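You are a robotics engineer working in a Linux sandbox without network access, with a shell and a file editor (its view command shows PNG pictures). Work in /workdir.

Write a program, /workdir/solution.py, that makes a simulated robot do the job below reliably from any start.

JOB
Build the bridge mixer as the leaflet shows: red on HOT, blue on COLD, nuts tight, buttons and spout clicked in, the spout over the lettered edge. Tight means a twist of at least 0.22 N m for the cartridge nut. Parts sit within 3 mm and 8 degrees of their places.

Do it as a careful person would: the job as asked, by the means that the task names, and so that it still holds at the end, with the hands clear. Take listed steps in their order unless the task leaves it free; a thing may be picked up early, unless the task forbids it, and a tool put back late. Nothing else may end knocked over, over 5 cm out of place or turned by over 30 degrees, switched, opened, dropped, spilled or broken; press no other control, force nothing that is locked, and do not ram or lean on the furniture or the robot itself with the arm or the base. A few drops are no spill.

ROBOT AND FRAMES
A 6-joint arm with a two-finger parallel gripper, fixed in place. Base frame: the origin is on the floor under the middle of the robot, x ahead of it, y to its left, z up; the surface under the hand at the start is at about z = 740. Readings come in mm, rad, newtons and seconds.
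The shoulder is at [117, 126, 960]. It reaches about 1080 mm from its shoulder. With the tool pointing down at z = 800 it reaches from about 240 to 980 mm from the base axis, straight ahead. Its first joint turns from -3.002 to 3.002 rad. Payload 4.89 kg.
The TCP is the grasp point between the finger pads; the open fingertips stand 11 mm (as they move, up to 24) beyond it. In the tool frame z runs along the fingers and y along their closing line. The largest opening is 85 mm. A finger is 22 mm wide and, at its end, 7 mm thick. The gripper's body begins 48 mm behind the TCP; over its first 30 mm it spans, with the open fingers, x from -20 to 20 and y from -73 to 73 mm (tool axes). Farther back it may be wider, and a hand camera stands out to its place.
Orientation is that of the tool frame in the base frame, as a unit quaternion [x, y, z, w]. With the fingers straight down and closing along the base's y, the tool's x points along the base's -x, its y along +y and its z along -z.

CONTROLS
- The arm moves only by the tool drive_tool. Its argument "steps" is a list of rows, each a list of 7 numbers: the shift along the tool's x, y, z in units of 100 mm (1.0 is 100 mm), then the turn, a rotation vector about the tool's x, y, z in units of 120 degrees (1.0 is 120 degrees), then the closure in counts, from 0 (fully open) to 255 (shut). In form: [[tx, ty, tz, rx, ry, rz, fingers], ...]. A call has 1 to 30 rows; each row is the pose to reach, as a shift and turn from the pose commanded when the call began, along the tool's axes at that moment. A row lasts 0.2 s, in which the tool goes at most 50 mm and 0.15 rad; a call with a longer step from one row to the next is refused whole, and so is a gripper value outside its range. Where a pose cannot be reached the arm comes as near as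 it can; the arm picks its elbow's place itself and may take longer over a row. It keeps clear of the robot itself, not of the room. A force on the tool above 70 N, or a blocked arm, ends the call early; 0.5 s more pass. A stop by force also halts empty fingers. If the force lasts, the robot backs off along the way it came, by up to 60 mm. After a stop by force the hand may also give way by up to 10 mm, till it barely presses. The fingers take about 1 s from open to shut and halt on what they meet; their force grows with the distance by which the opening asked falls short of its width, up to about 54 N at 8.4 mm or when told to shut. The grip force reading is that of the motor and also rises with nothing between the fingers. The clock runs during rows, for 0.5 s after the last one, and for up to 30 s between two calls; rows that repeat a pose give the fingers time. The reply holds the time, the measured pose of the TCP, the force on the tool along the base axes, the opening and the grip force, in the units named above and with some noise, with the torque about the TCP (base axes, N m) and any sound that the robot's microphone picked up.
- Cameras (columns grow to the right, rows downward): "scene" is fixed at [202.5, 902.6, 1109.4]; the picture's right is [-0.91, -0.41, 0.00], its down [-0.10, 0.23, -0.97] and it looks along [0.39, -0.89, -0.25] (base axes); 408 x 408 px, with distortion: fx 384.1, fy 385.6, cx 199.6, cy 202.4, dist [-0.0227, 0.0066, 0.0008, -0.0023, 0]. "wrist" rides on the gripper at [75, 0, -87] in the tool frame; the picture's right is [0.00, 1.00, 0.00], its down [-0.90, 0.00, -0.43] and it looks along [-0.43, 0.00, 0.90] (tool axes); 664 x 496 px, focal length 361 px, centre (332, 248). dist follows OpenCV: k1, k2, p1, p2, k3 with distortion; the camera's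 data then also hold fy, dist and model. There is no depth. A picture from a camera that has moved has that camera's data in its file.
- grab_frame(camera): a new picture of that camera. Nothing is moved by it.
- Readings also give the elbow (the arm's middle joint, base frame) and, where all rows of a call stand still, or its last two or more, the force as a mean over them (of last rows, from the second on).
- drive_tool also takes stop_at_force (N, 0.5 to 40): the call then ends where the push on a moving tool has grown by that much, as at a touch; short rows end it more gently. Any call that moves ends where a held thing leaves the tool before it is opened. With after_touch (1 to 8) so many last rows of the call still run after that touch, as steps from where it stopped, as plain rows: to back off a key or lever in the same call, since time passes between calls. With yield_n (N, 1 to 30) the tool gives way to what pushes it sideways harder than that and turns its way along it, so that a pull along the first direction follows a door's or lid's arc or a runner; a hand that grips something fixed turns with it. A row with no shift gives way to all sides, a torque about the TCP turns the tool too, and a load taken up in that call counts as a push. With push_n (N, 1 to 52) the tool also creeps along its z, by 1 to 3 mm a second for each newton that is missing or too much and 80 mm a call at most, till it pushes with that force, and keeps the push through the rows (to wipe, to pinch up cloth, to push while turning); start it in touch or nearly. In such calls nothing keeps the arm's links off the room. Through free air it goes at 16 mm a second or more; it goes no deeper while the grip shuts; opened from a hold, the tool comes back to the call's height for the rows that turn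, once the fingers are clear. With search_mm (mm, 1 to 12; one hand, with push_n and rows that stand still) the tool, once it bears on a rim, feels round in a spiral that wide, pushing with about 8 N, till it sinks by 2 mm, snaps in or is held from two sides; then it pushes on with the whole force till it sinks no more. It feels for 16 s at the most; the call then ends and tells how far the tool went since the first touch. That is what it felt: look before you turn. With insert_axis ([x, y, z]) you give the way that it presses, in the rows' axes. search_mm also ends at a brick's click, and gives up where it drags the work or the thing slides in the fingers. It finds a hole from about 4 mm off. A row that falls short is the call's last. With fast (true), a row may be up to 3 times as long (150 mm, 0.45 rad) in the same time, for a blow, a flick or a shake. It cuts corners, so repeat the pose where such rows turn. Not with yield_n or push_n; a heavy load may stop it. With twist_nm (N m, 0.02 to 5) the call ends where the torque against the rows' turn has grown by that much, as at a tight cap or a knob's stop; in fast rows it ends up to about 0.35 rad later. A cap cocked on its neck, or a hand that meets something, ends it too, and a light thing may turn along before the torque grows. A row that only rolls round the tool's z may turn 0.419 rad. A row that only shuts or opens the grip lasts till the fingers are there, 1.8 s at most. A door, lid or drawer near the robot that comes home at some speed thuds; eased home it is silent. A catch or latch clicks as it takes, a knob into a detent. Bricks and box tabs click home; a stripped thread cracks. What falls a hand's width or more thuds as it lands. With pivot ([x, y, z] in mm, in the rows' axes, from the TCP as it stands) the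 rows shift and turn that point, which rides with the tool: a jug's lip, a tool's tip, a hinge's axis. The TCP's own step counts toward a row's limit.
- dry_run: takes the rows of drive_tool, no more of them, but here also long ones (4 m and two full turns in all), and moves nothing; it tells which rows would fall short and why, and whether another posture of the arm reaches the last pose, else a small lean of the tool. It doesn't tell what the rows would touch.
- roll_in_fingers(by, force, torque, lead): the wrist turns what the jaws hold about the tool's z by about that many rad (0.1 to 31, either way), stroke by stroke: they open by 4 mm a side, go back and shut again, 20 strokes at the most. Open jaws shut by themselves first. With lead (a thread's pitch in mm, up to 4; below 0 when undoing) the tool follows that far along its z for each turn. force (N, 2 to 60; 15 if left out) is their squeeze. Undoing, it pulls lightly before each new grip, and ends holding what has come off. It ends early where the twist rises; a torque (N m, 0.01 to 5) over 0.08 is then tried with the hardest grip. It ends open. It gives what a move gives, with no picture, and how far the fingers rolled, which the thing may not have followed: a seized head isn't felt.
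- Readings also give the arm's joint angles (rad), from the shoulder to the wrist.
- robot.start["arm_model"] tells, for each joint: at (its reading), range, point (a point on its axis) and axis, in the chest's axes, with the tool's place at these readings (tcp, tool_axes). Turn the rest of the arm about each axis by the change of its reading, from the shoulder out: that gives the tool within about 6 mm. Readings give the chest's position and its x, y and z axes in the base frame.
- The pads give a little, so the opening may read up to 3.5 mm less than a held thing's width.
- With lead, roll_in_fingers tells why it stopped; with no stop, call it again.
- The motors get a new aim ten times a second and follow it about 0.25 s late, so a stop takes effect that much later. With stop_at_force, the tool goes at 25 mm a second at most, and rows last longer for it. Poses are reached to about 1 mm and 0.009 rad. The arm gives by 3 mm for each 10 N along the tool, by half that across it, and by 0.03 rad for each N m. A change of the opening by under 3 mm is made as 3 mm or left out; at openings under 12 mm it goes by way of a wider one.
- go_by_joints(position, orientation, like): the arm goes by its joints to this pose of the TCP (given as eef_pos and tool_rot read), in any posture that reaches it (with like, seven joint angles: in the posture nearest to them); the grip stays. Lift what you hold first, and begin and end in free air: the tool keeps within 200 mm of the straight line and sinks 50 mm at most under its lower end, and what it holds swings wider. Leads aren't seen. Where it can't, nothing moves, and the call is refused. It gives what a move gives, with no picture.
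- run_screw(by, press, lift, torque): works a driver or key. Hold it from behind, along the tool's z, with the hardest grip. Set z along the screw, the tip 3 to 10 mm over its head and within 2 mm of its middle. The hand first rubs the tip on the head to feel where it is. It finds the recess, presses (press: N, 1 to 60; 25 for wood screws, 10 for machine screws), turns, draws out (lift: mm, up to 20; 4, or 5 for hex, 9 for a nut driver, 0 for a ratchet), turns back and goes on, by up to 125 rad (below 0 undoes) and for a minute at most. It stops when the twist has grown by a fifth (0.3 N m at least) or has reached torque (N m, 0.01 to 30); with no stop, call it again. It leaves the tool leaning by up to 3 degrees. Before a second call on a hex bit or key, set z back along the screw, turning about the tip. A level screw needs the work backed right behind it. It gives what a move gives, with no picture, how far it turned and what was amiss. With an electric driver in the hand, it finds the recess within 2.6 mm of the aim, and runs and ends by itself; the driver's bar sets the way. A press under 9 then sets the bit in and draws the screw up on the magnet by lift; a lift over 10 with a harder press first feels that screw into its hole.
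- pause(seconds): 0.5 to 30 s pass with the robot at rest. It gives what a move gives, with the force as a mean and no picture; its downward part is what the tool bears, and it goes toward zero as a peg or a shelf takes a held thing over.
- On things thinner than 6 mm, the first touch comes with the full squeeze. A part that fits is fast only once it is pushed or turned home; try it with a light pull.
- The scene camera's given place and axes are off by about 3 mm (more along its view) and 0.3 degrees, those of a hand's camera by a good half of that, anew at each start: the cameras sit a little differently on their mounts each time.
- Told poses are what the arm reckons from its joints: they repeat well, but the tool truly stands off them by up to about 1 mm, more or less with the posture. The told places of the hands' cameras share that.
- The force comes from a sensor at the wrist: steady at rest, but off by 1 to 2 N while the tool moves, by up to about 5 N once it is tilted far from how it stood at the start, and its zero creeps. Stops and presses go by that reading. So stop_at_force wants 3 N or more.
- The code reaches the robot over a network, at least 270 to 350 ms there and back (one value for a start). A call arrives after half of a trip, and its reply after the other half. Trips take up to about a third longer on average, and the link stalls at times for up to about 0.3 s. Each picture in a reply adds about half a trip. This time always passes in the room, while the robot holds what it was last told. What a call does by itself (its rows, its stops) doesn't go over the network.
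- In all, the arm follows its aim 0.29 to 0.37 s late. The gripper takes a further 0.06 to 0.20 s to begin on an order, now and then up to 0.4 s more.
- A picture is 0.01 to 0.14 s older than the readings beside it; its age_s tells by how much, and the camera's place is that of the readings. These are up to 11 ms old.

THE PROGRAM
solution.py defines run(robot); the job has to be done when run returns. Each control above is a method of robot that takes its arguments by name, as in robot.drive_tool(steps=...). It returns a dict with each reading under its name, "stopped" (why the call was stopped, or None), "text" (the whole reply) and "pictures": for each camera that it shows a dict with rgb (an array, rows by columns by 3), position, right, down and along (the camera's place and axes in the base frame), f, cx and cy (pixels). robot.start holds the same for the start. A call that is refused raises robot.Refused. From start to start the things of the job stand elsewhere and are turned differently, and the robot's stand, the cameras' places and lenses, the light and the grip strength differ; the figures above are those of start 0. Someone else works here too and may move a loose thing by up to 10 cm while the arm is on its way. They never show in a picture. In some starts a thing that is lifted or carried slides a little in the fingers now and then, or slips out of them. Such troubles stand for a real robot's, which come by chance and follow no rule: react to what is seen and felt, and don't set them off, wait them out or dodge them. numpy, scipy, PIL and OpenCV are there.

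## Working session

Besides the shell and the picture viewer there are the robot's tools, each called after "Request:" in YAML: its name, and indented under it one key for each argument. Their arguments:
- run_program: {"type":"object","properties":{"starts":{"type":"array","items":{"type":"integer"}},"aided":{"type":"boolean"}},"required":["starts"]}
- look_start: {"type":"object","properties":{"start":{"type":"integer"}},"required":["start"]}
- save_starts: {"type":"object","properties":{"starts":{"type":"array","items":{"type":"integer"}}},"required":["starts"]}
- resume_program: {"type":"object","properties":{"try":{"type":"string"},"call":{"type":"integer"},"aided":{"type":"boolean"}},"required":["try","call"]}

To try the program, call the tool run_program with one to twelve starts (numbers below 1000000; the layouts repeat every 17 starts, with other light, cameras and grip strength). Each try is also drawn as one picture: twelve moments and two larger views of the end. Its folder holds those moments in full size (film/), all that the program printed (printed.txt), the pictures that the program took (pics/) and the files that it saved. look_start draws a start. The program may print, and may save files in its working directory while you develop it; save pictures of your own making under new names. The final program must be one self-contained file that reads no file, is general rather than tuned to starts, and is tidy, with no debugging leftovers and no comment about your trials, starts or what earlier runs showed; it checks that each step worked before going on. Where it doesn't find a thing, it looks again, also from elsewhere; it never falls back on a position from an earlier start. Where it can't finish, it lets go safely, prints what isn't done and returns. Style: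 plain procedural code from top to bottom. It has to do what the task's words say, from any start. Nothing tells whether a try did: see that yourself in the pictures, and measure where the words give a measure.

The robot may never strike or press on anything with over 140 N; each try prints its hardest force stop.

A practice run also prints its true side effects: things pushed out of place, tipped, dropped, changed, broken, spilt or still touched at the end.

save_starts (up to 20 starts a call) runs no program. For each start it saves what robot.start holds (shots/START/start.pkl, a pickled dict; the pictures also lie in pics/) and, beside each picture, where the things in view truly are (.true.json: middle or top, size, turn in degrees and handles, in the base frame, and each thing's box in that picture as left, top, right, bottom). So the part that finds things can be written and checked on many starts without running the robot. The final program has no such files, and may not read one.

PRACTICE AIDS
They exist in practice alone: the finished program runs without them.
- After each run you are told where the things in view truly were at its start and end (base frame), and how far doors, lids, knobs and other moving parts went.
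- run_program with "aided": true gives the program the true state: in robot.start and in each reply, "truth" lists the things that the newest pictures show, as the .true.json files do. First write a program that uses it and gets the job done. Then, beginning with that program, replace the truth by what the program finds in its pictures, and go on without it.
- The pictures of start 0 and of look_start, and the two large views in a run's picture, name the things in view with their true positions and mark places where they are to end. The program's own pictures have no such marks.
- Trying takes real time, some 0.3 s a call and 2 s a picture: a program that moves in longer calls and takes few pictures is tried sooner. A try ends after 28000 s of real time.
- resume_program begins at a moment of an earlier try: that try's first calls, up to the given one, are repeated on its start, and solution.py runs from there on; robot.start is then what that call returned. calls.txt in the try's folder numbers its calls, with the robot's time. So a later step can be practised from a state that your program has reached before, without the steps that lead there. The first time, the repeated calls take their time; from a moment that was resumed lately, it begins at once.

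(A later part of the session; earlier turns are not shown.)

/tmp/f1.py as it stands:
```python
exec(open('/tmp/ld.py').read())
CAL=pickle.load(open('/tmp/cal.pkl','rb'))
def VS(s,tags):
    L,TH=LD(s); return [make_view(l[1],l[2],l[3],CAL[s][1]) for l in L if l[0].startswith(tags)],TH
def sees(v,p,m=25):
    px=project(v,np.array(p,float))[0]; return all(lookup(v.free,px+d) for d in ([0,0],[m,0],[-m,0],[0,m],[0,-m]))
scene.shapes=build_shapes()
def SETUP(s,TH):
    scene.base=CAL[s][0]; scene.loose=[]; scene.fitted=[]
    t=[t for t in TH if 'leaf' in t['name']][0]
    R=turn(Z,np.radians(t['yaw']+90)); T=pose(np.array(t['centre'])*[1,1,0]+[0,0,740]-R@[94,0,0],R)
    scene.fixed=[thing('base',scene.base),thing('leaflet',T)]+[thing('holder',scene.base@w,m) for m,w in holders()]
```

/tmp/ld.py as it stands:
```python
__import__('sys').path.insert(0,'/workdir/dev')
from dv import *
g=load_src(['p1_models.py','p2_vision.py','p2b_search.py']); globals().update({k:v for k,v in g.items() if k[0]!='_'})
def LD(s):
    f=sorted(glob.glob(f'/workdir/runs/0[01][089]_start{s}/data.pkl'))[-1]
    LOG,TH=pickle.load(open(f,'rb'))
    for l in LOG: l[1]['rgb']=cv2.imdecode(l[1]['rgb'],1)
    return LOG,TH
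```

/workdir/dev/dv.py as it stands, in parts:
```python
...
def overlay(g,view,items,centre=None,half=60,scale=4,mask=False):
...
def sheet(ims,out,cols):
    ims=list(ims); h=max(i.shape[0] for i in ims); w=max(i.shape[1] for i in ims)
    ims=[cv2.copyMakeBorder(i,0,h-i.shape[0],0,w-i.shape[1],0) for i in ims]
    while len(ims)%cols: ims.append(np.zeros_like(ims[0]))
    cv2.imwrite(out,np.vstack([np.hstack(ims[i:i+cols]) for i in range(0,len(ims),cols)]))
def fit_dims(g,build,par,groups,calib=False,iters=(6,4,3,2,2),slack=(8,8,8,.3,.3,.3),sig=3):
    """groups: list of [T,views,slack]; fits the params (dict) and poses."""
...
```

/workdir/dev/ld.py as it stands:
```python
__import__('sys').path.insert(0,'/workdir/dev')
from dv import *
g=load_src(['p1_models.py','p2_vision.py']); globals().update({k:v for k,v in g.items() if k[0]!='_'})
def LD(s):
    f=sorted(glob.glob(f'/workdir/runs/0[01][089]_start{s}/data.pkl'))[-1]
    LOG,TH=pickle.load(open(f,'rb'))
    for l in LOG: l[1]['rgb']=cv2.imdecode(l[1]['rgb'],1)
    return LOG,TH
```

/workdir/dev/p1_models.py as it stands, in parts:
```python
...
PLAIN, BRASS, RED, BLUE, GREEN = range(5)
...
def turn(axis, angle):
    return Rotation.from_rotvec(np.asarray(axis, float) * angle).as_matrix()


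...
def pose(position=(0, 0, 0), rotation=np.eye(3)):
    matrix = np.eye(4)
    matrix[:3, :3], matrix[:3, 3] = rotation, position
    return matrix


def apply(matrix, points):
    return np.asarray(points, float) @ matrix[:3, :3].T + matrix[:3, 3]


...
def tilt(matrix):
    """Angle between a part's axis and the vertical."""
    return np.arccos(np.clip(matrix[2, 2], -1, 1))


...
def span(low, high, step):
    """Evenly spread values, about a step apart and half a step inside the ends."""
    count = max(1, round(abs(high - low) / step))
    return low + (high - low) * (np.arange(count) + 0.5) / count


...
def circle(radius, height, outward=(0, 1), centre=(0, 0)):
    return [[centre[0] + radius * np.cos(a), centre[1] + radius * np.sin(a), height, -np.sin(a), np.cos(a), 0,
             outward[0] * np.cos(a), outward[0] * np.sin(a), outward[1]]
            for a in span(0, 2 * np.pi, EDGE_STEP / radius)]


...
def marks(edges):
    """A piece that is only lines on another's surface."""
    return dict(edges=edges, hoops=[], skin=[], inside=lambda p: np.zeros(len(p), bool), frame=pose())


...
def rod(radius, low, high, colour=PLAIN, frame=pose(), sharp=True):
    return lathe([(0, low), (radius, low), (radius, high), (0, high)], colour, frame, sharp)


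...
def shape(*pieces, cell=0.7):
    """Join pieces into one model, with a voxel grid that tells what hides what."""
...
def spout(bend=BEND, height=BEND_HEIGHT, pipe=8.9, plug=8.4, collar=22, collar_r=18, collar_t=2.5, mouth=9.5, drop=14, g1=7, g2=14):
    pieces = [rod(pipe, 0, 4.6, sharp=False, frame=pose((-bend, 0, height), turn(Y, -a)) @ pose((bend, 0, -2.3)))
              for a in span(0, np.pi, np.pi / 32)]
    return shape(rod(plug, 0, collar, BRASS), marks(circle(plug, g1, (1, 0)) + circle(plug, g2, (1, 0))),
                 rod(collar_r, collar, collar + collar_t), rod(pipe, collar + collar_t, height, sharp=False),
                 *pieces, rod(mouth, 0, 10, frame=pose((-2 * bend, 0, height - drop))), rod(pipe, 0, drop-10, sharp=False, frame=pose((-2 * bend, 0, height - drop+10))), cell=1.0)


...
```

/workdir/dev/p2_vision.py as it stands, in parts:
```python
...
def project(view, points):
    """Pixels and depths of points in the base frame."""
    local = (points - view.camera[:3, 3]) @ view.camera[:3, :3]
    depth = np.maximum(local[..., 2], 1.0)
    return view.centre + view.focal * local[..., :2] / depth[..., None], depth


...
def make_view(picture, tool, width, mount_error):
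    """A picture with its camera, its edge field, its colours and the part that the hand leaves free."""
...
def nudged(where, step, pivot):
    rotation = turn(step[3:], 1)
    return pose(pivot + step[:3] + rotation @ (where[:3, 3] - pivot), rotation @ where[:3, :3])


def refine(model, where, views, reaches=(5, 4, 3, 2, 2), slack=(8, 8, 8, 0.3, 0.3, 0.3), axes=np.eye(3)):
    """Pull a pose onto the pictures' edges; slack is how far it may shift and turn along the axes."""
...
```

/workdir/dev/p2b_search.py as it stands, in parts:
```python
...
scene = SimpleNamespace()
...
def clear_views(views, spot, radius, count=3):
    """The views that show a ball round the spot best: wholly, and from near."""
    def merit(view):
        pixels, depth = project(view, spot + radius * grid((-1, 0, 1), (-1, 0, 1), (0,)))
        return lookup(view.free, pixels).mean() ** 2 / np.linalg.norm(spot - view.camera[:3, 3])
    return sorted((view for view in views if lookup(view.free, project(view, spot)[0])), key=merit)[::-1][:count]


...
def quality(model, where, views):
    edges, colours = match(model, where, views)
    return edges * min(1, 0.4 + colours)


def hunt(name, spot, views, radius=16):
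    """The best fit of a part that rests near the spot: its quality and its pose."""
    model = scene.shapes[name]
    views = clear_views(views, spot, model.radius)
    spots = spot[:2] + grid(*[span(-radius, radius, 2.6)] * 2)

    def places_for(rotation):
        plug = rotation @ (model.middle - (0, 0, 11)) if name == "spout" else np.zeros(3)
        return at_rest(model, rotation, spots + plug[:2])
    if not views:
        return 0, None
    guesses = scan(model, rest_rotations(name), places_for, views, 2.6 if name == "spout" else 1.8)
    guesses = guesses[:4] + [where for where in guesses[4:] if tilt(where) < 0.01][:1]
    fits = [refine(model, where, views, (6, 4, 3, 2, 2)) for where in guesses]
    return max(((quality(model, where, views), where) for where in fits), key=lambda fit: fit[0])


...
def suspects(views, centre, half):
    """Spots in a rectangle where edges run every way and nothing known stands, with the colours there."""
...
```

View /tmp/a.png

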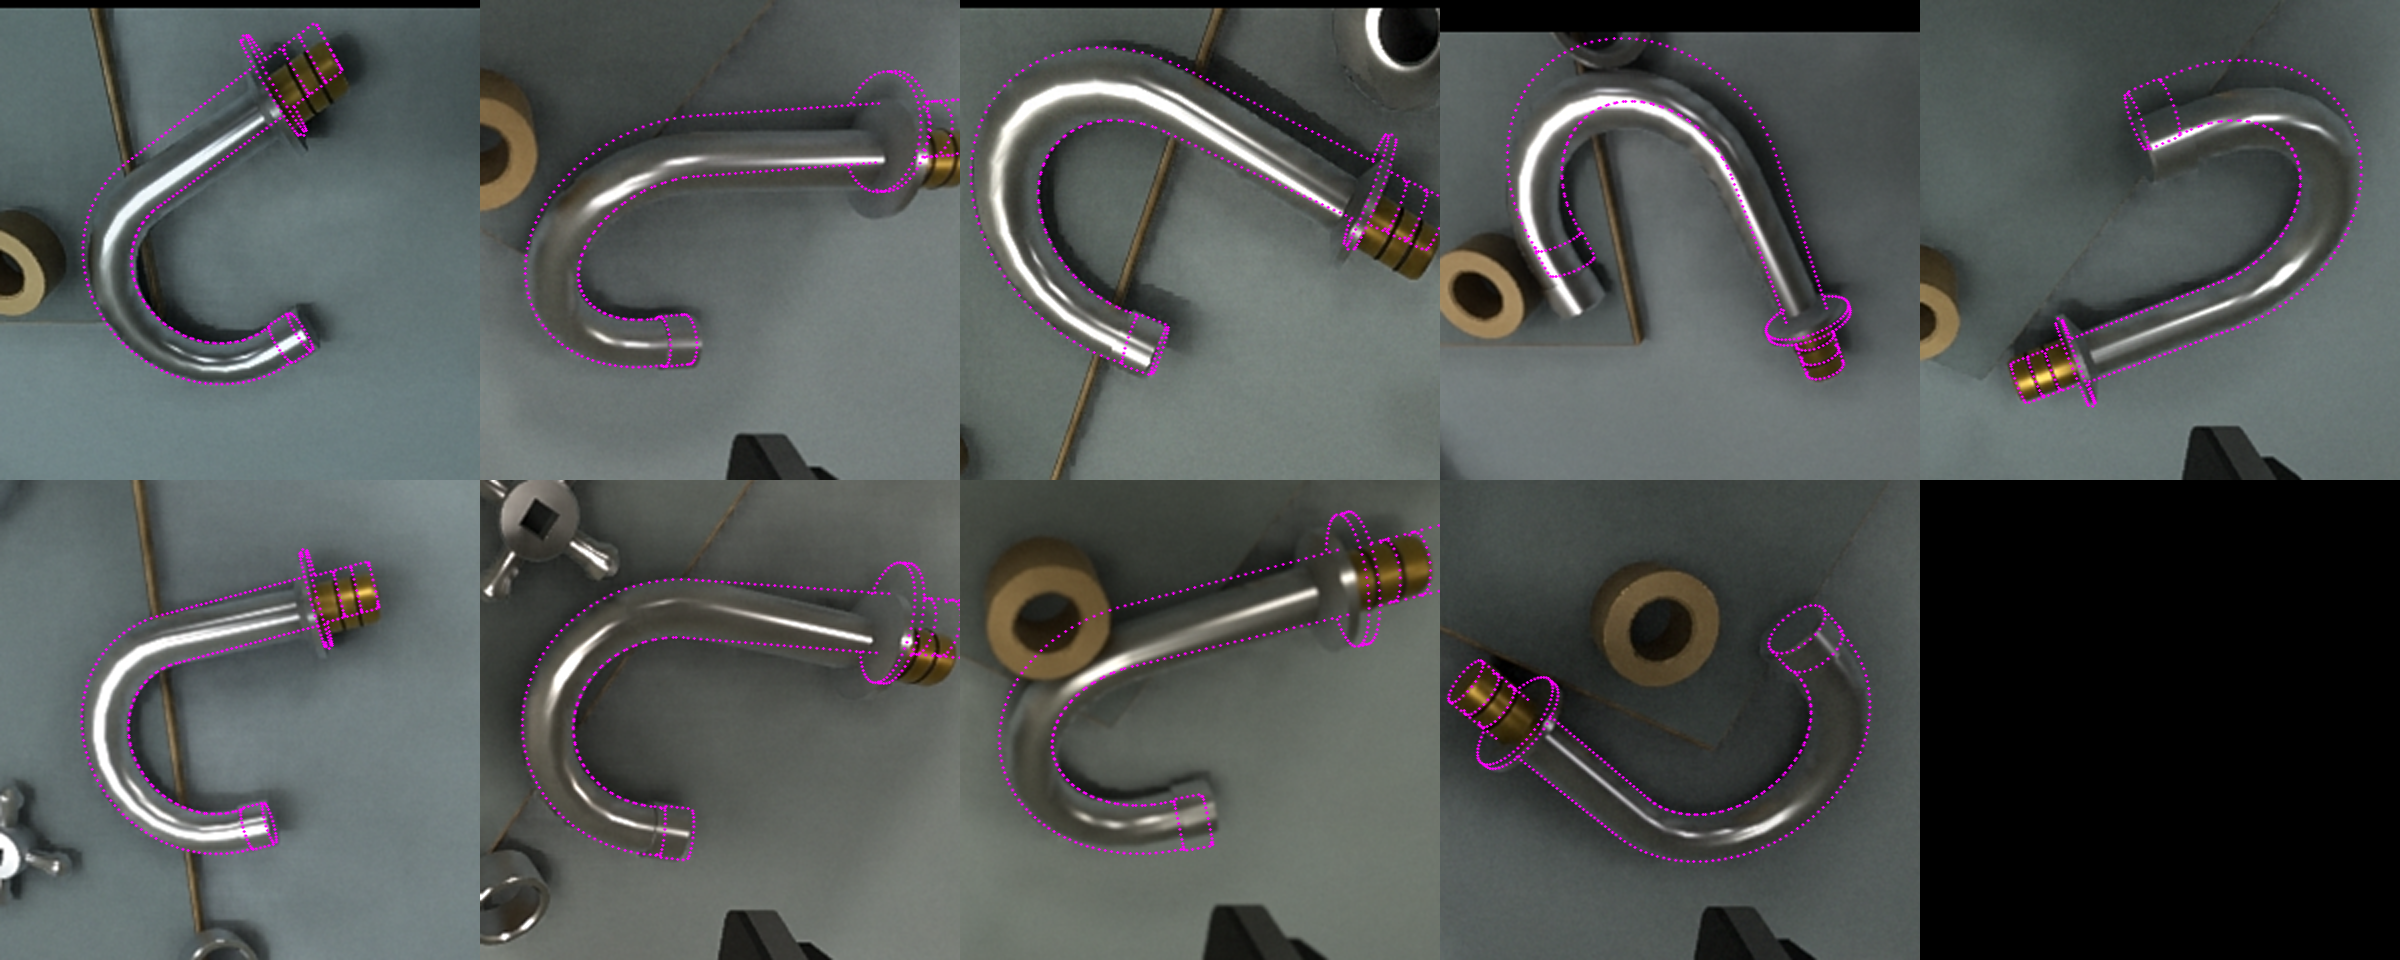

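```bash
cd /workdir; python3 - <<'E'
exec(open('/tmp/f1.py').read())
par=dict(bend=38, height=88, pipe=8.7, plug=8.6, collar=21, collar_r=18, collar_t=2.5, mouth=9.3, drop=16, g1=7, g2=14)
scene.shapes['spout']=spout(**par)
G=[];ims=[]
for s in (0,2,3,4,7,10,14,15,6):
    vs,TH=VS(s,('survey','close swan')); SETUP(s,TH); t0=time.time()
    t=[t for t in TH if 'swan' in t['name']][0]
    sp=[x for x in suspects(vs,np.array(t['centre']),(110,110)) if x[0]==BRASS]
    q,T=max((hunt('spout',x[1],vs) for x in sp),key=lambda f:f[0])
    print(s,len(sp),round(q,2),apply(T,scene.shapes['spout'].middle).round(),t['centre'],np.degrees(tilt(T)).round(),t['tilt'],round(time.time()-t0,1))
    G.append([T,clear_views(vs,np.array(t['centre']),60,4),(8,8,8,.3,.3,.3)])
m,_=fit_dims(g,spout,par,G,iters=(6,5,4,3,2,2),sig=10)
sheet([overlay(g,x[1][0],[(m,x[0])],half=120,scale=2) for x in G],'/tmp/a.png',5)
E
```

```text
0 1 0.46 [784. 366. 758.] [786.0, 366.0, 757.0] 86.0 84 2.5
2 1 0.36 [823. 517. 763.] [829.0, 517.0, 757.0] 91.0 84 2.4
3 1 0.36 [799. 446. 760.] [803.0, 442.0, 761.0] 83.0 90 2.5
4 1 0.29 [821. 355. 763.] [829.0, 348.0, 760.0] 84.0 89 2.4
7 1 0.36 [881. 445. 759.] [880.0, 446.0, 758.0] 90.0 97 2.4
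10 1 0.36 [667. 457. 760.] [671.0, 455.0, 760.0] 89.0 87 2.4
14 1 0.35 [724. 412. 763.] [731.0, 410.0, 759.0] 89.0 87 2.5
15 1 0.36 [897. 441. 762.] [902.0, 444.0, 756.0] 92.0 88 2.4
6 1 0.43 [864. 354. 758.] [865.0, 356.0, 758.0] 98.0 97 2.4
{'bend': 39.68, 'height': 83.81, 'pipe': 8.79, 'plug': 8.87, 'collar': 23.86, 'collar_r': 19.01, 'collar_t': -0.41, 'mouth': 10.22, 'drop': 18.61, 'g1': 6.81, 'g2': 13.85}
   [722.4  406.58 753.52] [ -35.4  104.9 -121.2] [0.54 0.98]
   [758.07 548.8  759.89] [ -43.4  101.6 -114.2] [0.42 0.96]
   [767.34 511.62 754.09] [   3.6 -116.   129.6] [0.36 0.98]
   [876.51 405.28 757.39] [-60.5 -74.6  84.3] [0.29 0.98]
   [956.86 431.1  760.11] [-92.5 -36.9  42.5] [0.54 0.98]
   [621.77 515.07 755.81] [ -11.4  118.5 -124.1] [0.57 0.98]
   [669.21 456.8  758.86] [ -23.8  113.  -115.5] [0.42 0.96]
   [827.9  462.14 759.43] [ -50.2   96.8 -105.2] [0.48 0.96]
   [878.66 281.33 759.98] [-94.9  20.6  -7.1] [0.56 0.99]
```

View /tmp/a.png

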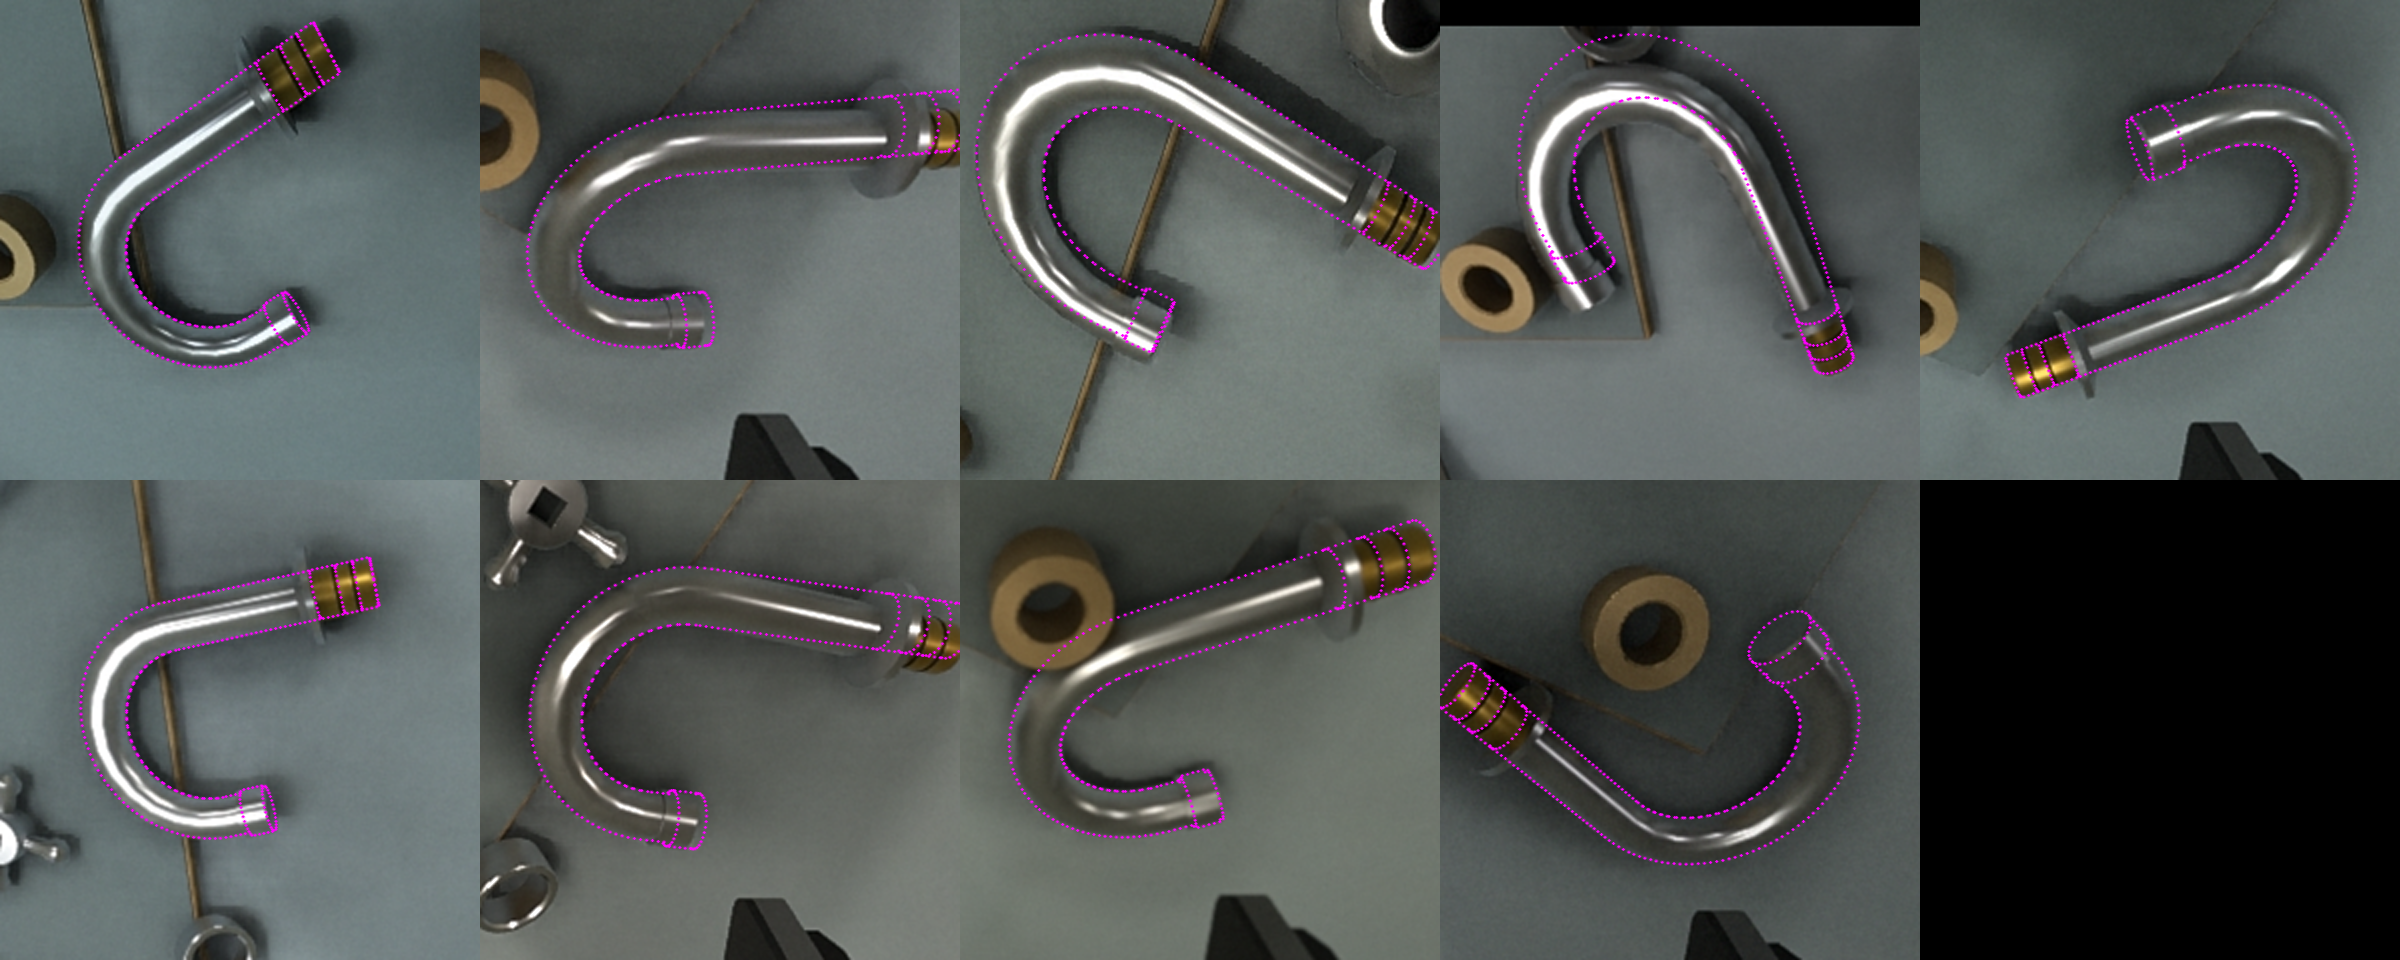

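```bash
cd /workdir; python3 - <<'E'
exec(open('/tmp/f1.py').read())
p,t,R=pickle.load(open('runs/004_start0/spout_top.pkl','rb')); v=make_view(p,pose(t,R),85,CAL[0][1])
# orthographic rectification on the plane of the spout
def ortho(v,o,u,w,S=7):
    a,b=np.meshgrid(np.arange(-10,145,1/S),np.arange(-30,105,1/S))
    P=o+a[...,None]*u+b[...,None]*w
    px=project(v,P)[0].astype(np.float32)
    im=cv2.remap(v.rgb[...,::-1],px,None,cv2.INTER_CUBIC); im=(255*(im/255.)**.7).astype(np.uint8)
    for x in range(0,141,10):
        for y in range(-20,101,10): cv2.circle(im,((x+10)*S,(y+30)*S),2,(0,0,255) if x%50==0 or y%50==0 else (0,255,255),-1)
    return im
T=pose([722.4,406.58,753.52],turn(np.radians([-35.4,104.9,-121.2]),1))
ims=[ortho(v,T[:3,3],T[:3,2],-T[:3,0])]
vs,TH=VS(10,('close swan')); T=pose([621.77,515.07,755.81],turn(np.radians([-11.4,118.5,-124.1]),1))
ims.append(ortho(vs[1],T[:3,3],T[:3,2],-T[:3,0]))
sheet(ims,'/tmp/a.png',2)
E
```

```text
(no output)
```

View /tmp/a.png

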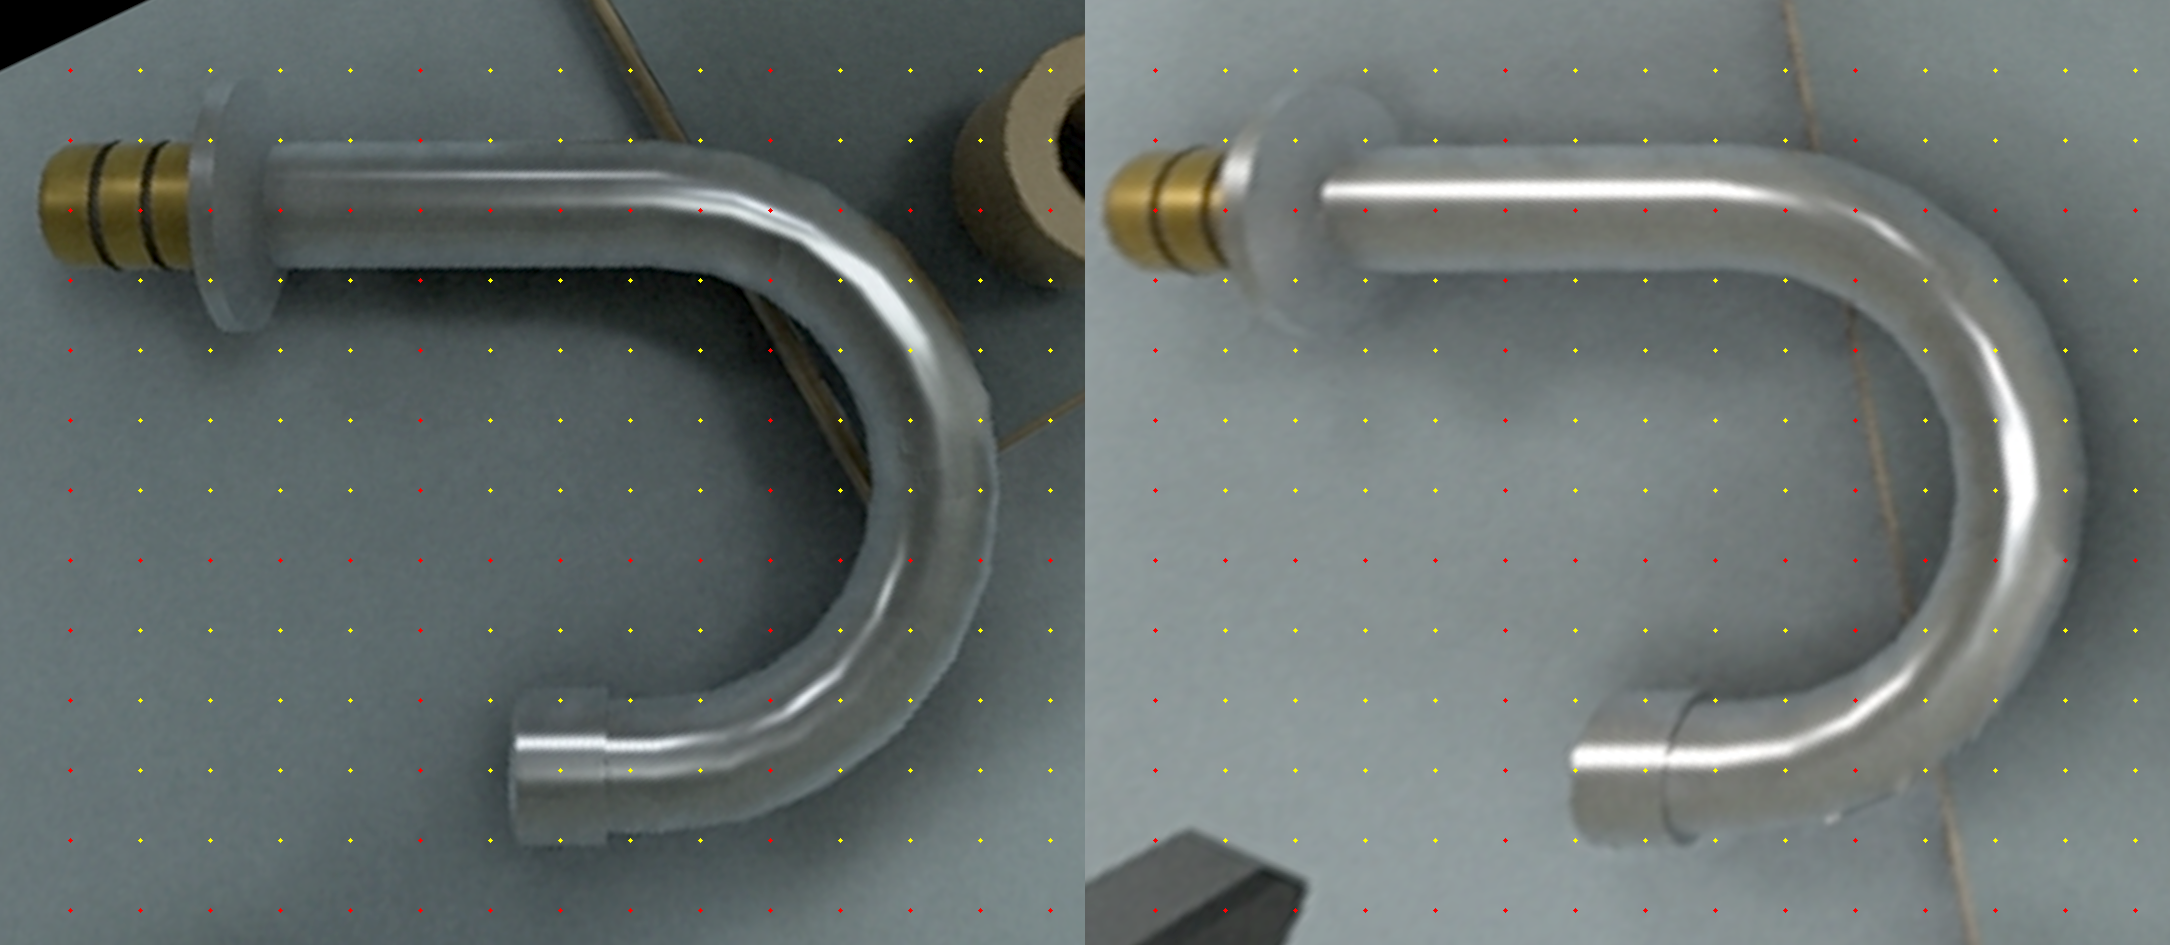

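```bash
cd /workdir; python3 - <<'E'
exec(open('/tmp/f1.py').read())
def sp(bend,height,pipe,plug,collar,collar_r,mouth,m0,m1,g1,g2):
    pieces = [rod(pipe, 0, 4.6, sharp=False, frame=pose((-bend, 0, height), turn(Y, -a)) @ pose((bend, 0, -2.3))) for a in span(0, np.pi, np.pi / 32)]
    return shape(rod(plug, 0, collar, BRASS), marks(circle(plug, g1, (1, 0)) + circle(plug, g2, (1, 0))),
                 rod(collar_r, collar, collar + 3), rod(pipe, collar + 3, height, sharp=False),
                 *pieces, rod(mouth, 0, m1-m0, frame=pose((-2 * bend, 0, m0))), rod(pipe, 0, height-m1, sharp=False, frame=pose((-2 * bend, 0, m1))), cell=1.0)
par=dict(bend=40, height=86, pipe=9, plug=8.7, collar=24, collar_r=18, mouth=11, m0=65.5,m1=78.5, g1=8.5, g2=16)
scene.shapes['spout']=sp(**par)
G=[];ims=[]
for s in (0,2,3,4,7,10,14,15,6,8):
    vs,TH=VS(s,('survey','close swan')); SETUP(s,TH); t0=time.time()
    t=[t for t in TH if 'swan' in t['name']][0]
    su=[x for x in suspects(vs,np.array(t['centre']),(110,110)) if x[0]==BRASS]
    q,T=max((hunt('spout',x[1],vs) for x in su),key=lambda f:f[0])
    print(s,len(su),round(q,2),apply(T,scene.shapes['spout'].middle).round(),t['centre'],np.degrees(tilt(T)).round(),t['tilt'],round(time.time()-t0,1))
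    G.append([T,clear_views(vs,np.array(t['centre']),60,4),(8,8,8,.3,.3,.3)])
m,_=fit_dims(g,sp,par,G,iters=(6,5,4,3,2,2),sig=3)
sheet([overlay(g,x[1][0],[(m,x[0])],half=120,scale=2) for x in G],'/tmp/a.png',5)
E
```

```text
0 1 0.39 [784. 366. 757.] [786.0, 366.0, 757.0] 84.0 84 2.4
2 1 0.35 [825. 518. 755.] [829.0, 517.0, 757.0] 83.0 84 2.5
3 1 0.32 [795. 445. 764.] [803.0, 442.0, 761.0] 97.0 90 2.4
4 1 0.29 [821. 353. 763.] [829.0, 348.0, 760.0] 85.0 89 2.6
7 1 0.35 [879. 445. 760.] [880.0, 446.0, 758.0] 95.0 97 2.5
10 1 0.43 [670. 457. 758.] [671.0, 455.0, 760.0] 88.0 87 2.5
14 1 0.35 [727. 413. 761.] [731.0, 410.0, 759.0] 85.0 87 2.6
15 1 0.35 [897. 443. 762.] [902.0, 444.0, 756.0] 91.0 88 2.4
6 1 0.46 [864. 355. 758.] [865.0, 356.0, 758.0] 99.0 97 2.4
8 1 0.5 [900. 440. 759.] [903.0, 440.0, 758.0] 97.0 97 2.4
{'bend': 39.87, 'height': 83.62, 'pipe': 8.78, 'plug': 8.67, 'collar': 23.62, 'collar_r': 18.02, 'mouth': 10.07, 'm0': 64.3, 'm1': 77.6, 'g1': 6.99, 'g2': 14.03}
   [722.23 406.65 754.21] [ -35.9  105.  -121.4] [0.57 0.99]
   [758.75 550.99 746.71] [ -32.    99.5 -114.9] [0.34 0.97]
   [758.27 509.31 768.06] [  -0.8  131.9 -121.3] [0.29 0.97]
   [876.49 404.42 759.12] [-59.3 -75.9  82. ] [0.28 0.99]
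   [956.09 430.6  761.47] [-89.7 -41.7  37.7] [0.45 0.99]
   [621.9  515.18 756.22] [ -12.2  118.8 -124.7] [0.58 0.99]
   [670.79 458.71 758.38] [ -22.8  113.5 -117.2] [0.42 0.98]
   [828.33 463.26 758.52] [ -49.4   97.  -106.1] [0.53 0.97]
   [878.58 281.23 760.12] [-95.  21.  -7.] [0.58 0.99]
   [835.68 475.93 760.6 ] [68.3 78.  60.6] [0.65 0.98]
```

View /tmp/a.png

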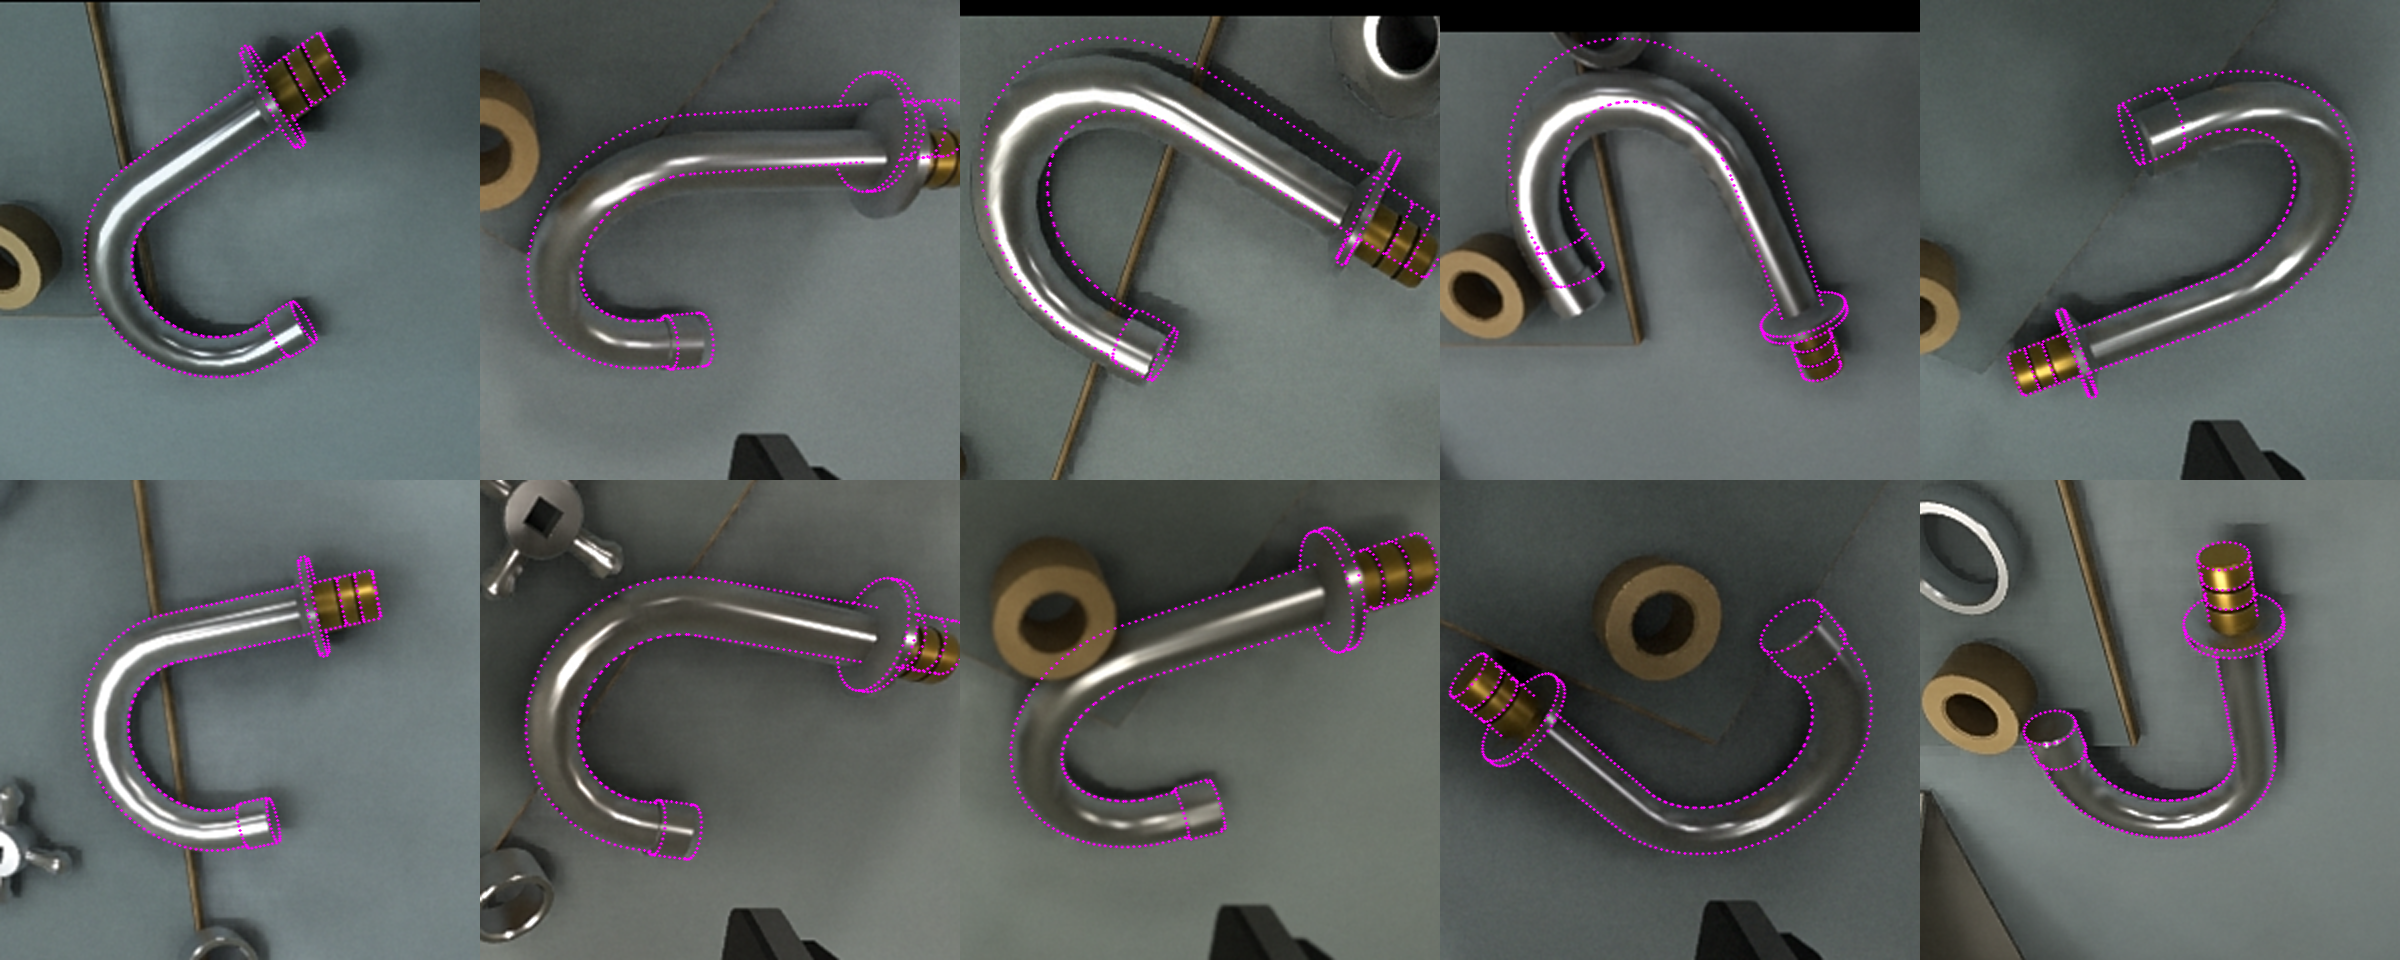

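```bash
cd /workdir; python3 - <<'E'
s=open('dev/p2b_search.py').read()
s=s.replace('''def hunt(''','''def polish(model, where, views, tries):
    """Shake a fit out of false edges, such as highlights and shadows; gives its quality and its pose."""
    dice, best = np.random.default_rng(0), (quality(model, where, views), where)
    for _ in range(tries):
        step = dice.normal(size=6) * np.repeat([1.5, min(0.13, 6 / model.radius)], 3)
        trial = nudged(best[1], step, apply(best[1], dice.choice(model.skin)[:3]))
        trial = refine(model, trial, views, (5, 4, 3, 2))
        best = max(best, (quality(model, trial, views), trial), key=lambda fit: fit[0])
    return best


def hunt(''')
s=s.replace('''    return max(((quality(model, where, views), where) for where in fits), key=lambda fit: fit[0])
''','''    best = max(fits, key=lambda where: quality(model, where, views))
    return polish(model, best, views, 40 if name == "spout" else 0)
''')
open('dev/p2b_search.py','w').write(s)
E
python3 - <<'E'
exec(open('/tmp/f1.py').read())
def sp(bend,height,pipe,plug,collar,collar_r,mouth,m0,m1,g1,g2):
    pieces = [rod(pipe, 0, 4.6, sharp=False, frame=pose((-bend, 0, height), turn(Y, -a)) @ pose((bend, 0, -2.3))) for a in span(0, np.pi, np.pi / 32)]
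    return shape(rod(plug, 0, collar, BRASS), marks(circle(plug, g1, (1, 0)) + circle(plug, g2, (1, 0))),
                 rod(collar_r, collar, collar + 3), rod(pipe, collar + 3, height, sharp=False),
                 *pieces, rod(mouth, 0, m1-m0, frame=pose((-2 * bend, 0, m0))), rod(pipe, 0, height-m1, sharp=False, frame=pose((-2 * bend, 0, m1))), cell=1.0)
par=dict(bend=40, height=83.6, pipe=8.8, plug=8.7, collar=23.6, collar_r=18, mouth=10.5, m0=64.3,m1=77.6, g1=7, g2=14)
scene.shapes['spout']=sp(**par)
G=[];ims=[]
for s in (0,2,3,4,7,10,14,15,6,8):
    vs,TH=VS(s,('survey','close swan')); SETUP(s,TH); t0=time.time()
    t=[t for t in TH if 'swan' in t['name']][0]
    su=[x for x in suspects(vs,np.array(t['centre']),(110,110)) if x[0]==BRASS]
    q,T=max((hunt('spout',x[1],vs) for x in su),key=lambda f:f[0])
    print(s,len(su),round(q,2),apply(T,scene.shapes['spout'].middle).round(),t['centre'],np.degrees(tilt(T)).round(),t['tilt'],round(time.time()-t0,1))
    G.append([T,clear_views(vs,np.array(t['centre']),60,4),(8,8,8,.3,.3,.3)])
m,_=fit_dims(g,sp,par,G,iters=(4,3,3,2,2),sig=3)
sheet([overlay(g,x[1][0],[(m,x[0])],half=120,scale=2) for x in G],'/tmp/a.png',5)
E
```

```text
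0 1 0.6 [786. 366. 757.] [786.0, 366.0, 757.0] 84.0 84 3.3
2 1 0.59 [829. 519. 756.] [829.0, 517.0, 757.0] 84.0 84 3.5
3 1 0.59 [801. 443. 760.] [803.0, 442.0, 761.0] 90.0 90 3.6
4 1 0.55 [829. 349. 759.] [829.0, 348.0, 760.0] 89.0 89 3.5
7 1 0.51 [883. 446. 758.] [880.0, 446.0, 758.0] 98.0 97 3.4
10 1 0.57 [670. 457. 759.] [671.0, 455.0, 760.0] 88.0 87 3.6
14 1 0.59 [730. 411. 758.] [731.0, 410.0, 759.0] 87.0 87 3.5
15 1 0.49 [901. 444. 757.] [902.0, 444.0, 756.0] 88.0 88 3.5
6 1 0.57 [864. 355. 757.] [865.0, 356.0, 758.0] 97.0 97 3.5
8 1 0.59 [902. 440. 758.] [903.0, 440.0, 758.0] 97.0 97 3.4
{'bend': 39.91, 'height': 83.13, 'pipe': 8.82, 'plug': 8.77, 'collar': 23.41, 'collar_r': 17.93, 'mouth': 10.23, 'm0': 64.04, 'm1': 76.42, 'g1': 6.62, 'g2': 13.64}
   [722.55 406.55 754.48] [ -35.8  105.2 -121.5] [0.57 1.  ]
   [762.81 555.75 755.65] [ -38.1  103.2 -119.2] [0.58 0.99]
   [765.79 509.04 759.95] [  -0.5 -126.8  127.2] [0.59 0.99]
   [877.72 406.95 757.12] [-61.4 -83.8  87.1] [0.53 0.98]
   [955.97 430.41 761.98] [-93.9 -36.   42.5] [0.56 0.99]
   [622.03 514.91 756.75] [ -12.2  119.  -124.8] [0.59 0.99]
   [674.32 461.39 756.39] [ -20.2  114.2 -119.8] [0.6  0.99]
   [828.57 463.12 758.58] [ -49.5   96.9 -106.4] [0.53 0.97]
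   [878.54 281.54 760.12] [-95.   21.2  -7. ] [0.59 0.99]
   [835.91 475.82 760.7 ] [68.  78.5 60.4] [0.66 0.98]
```

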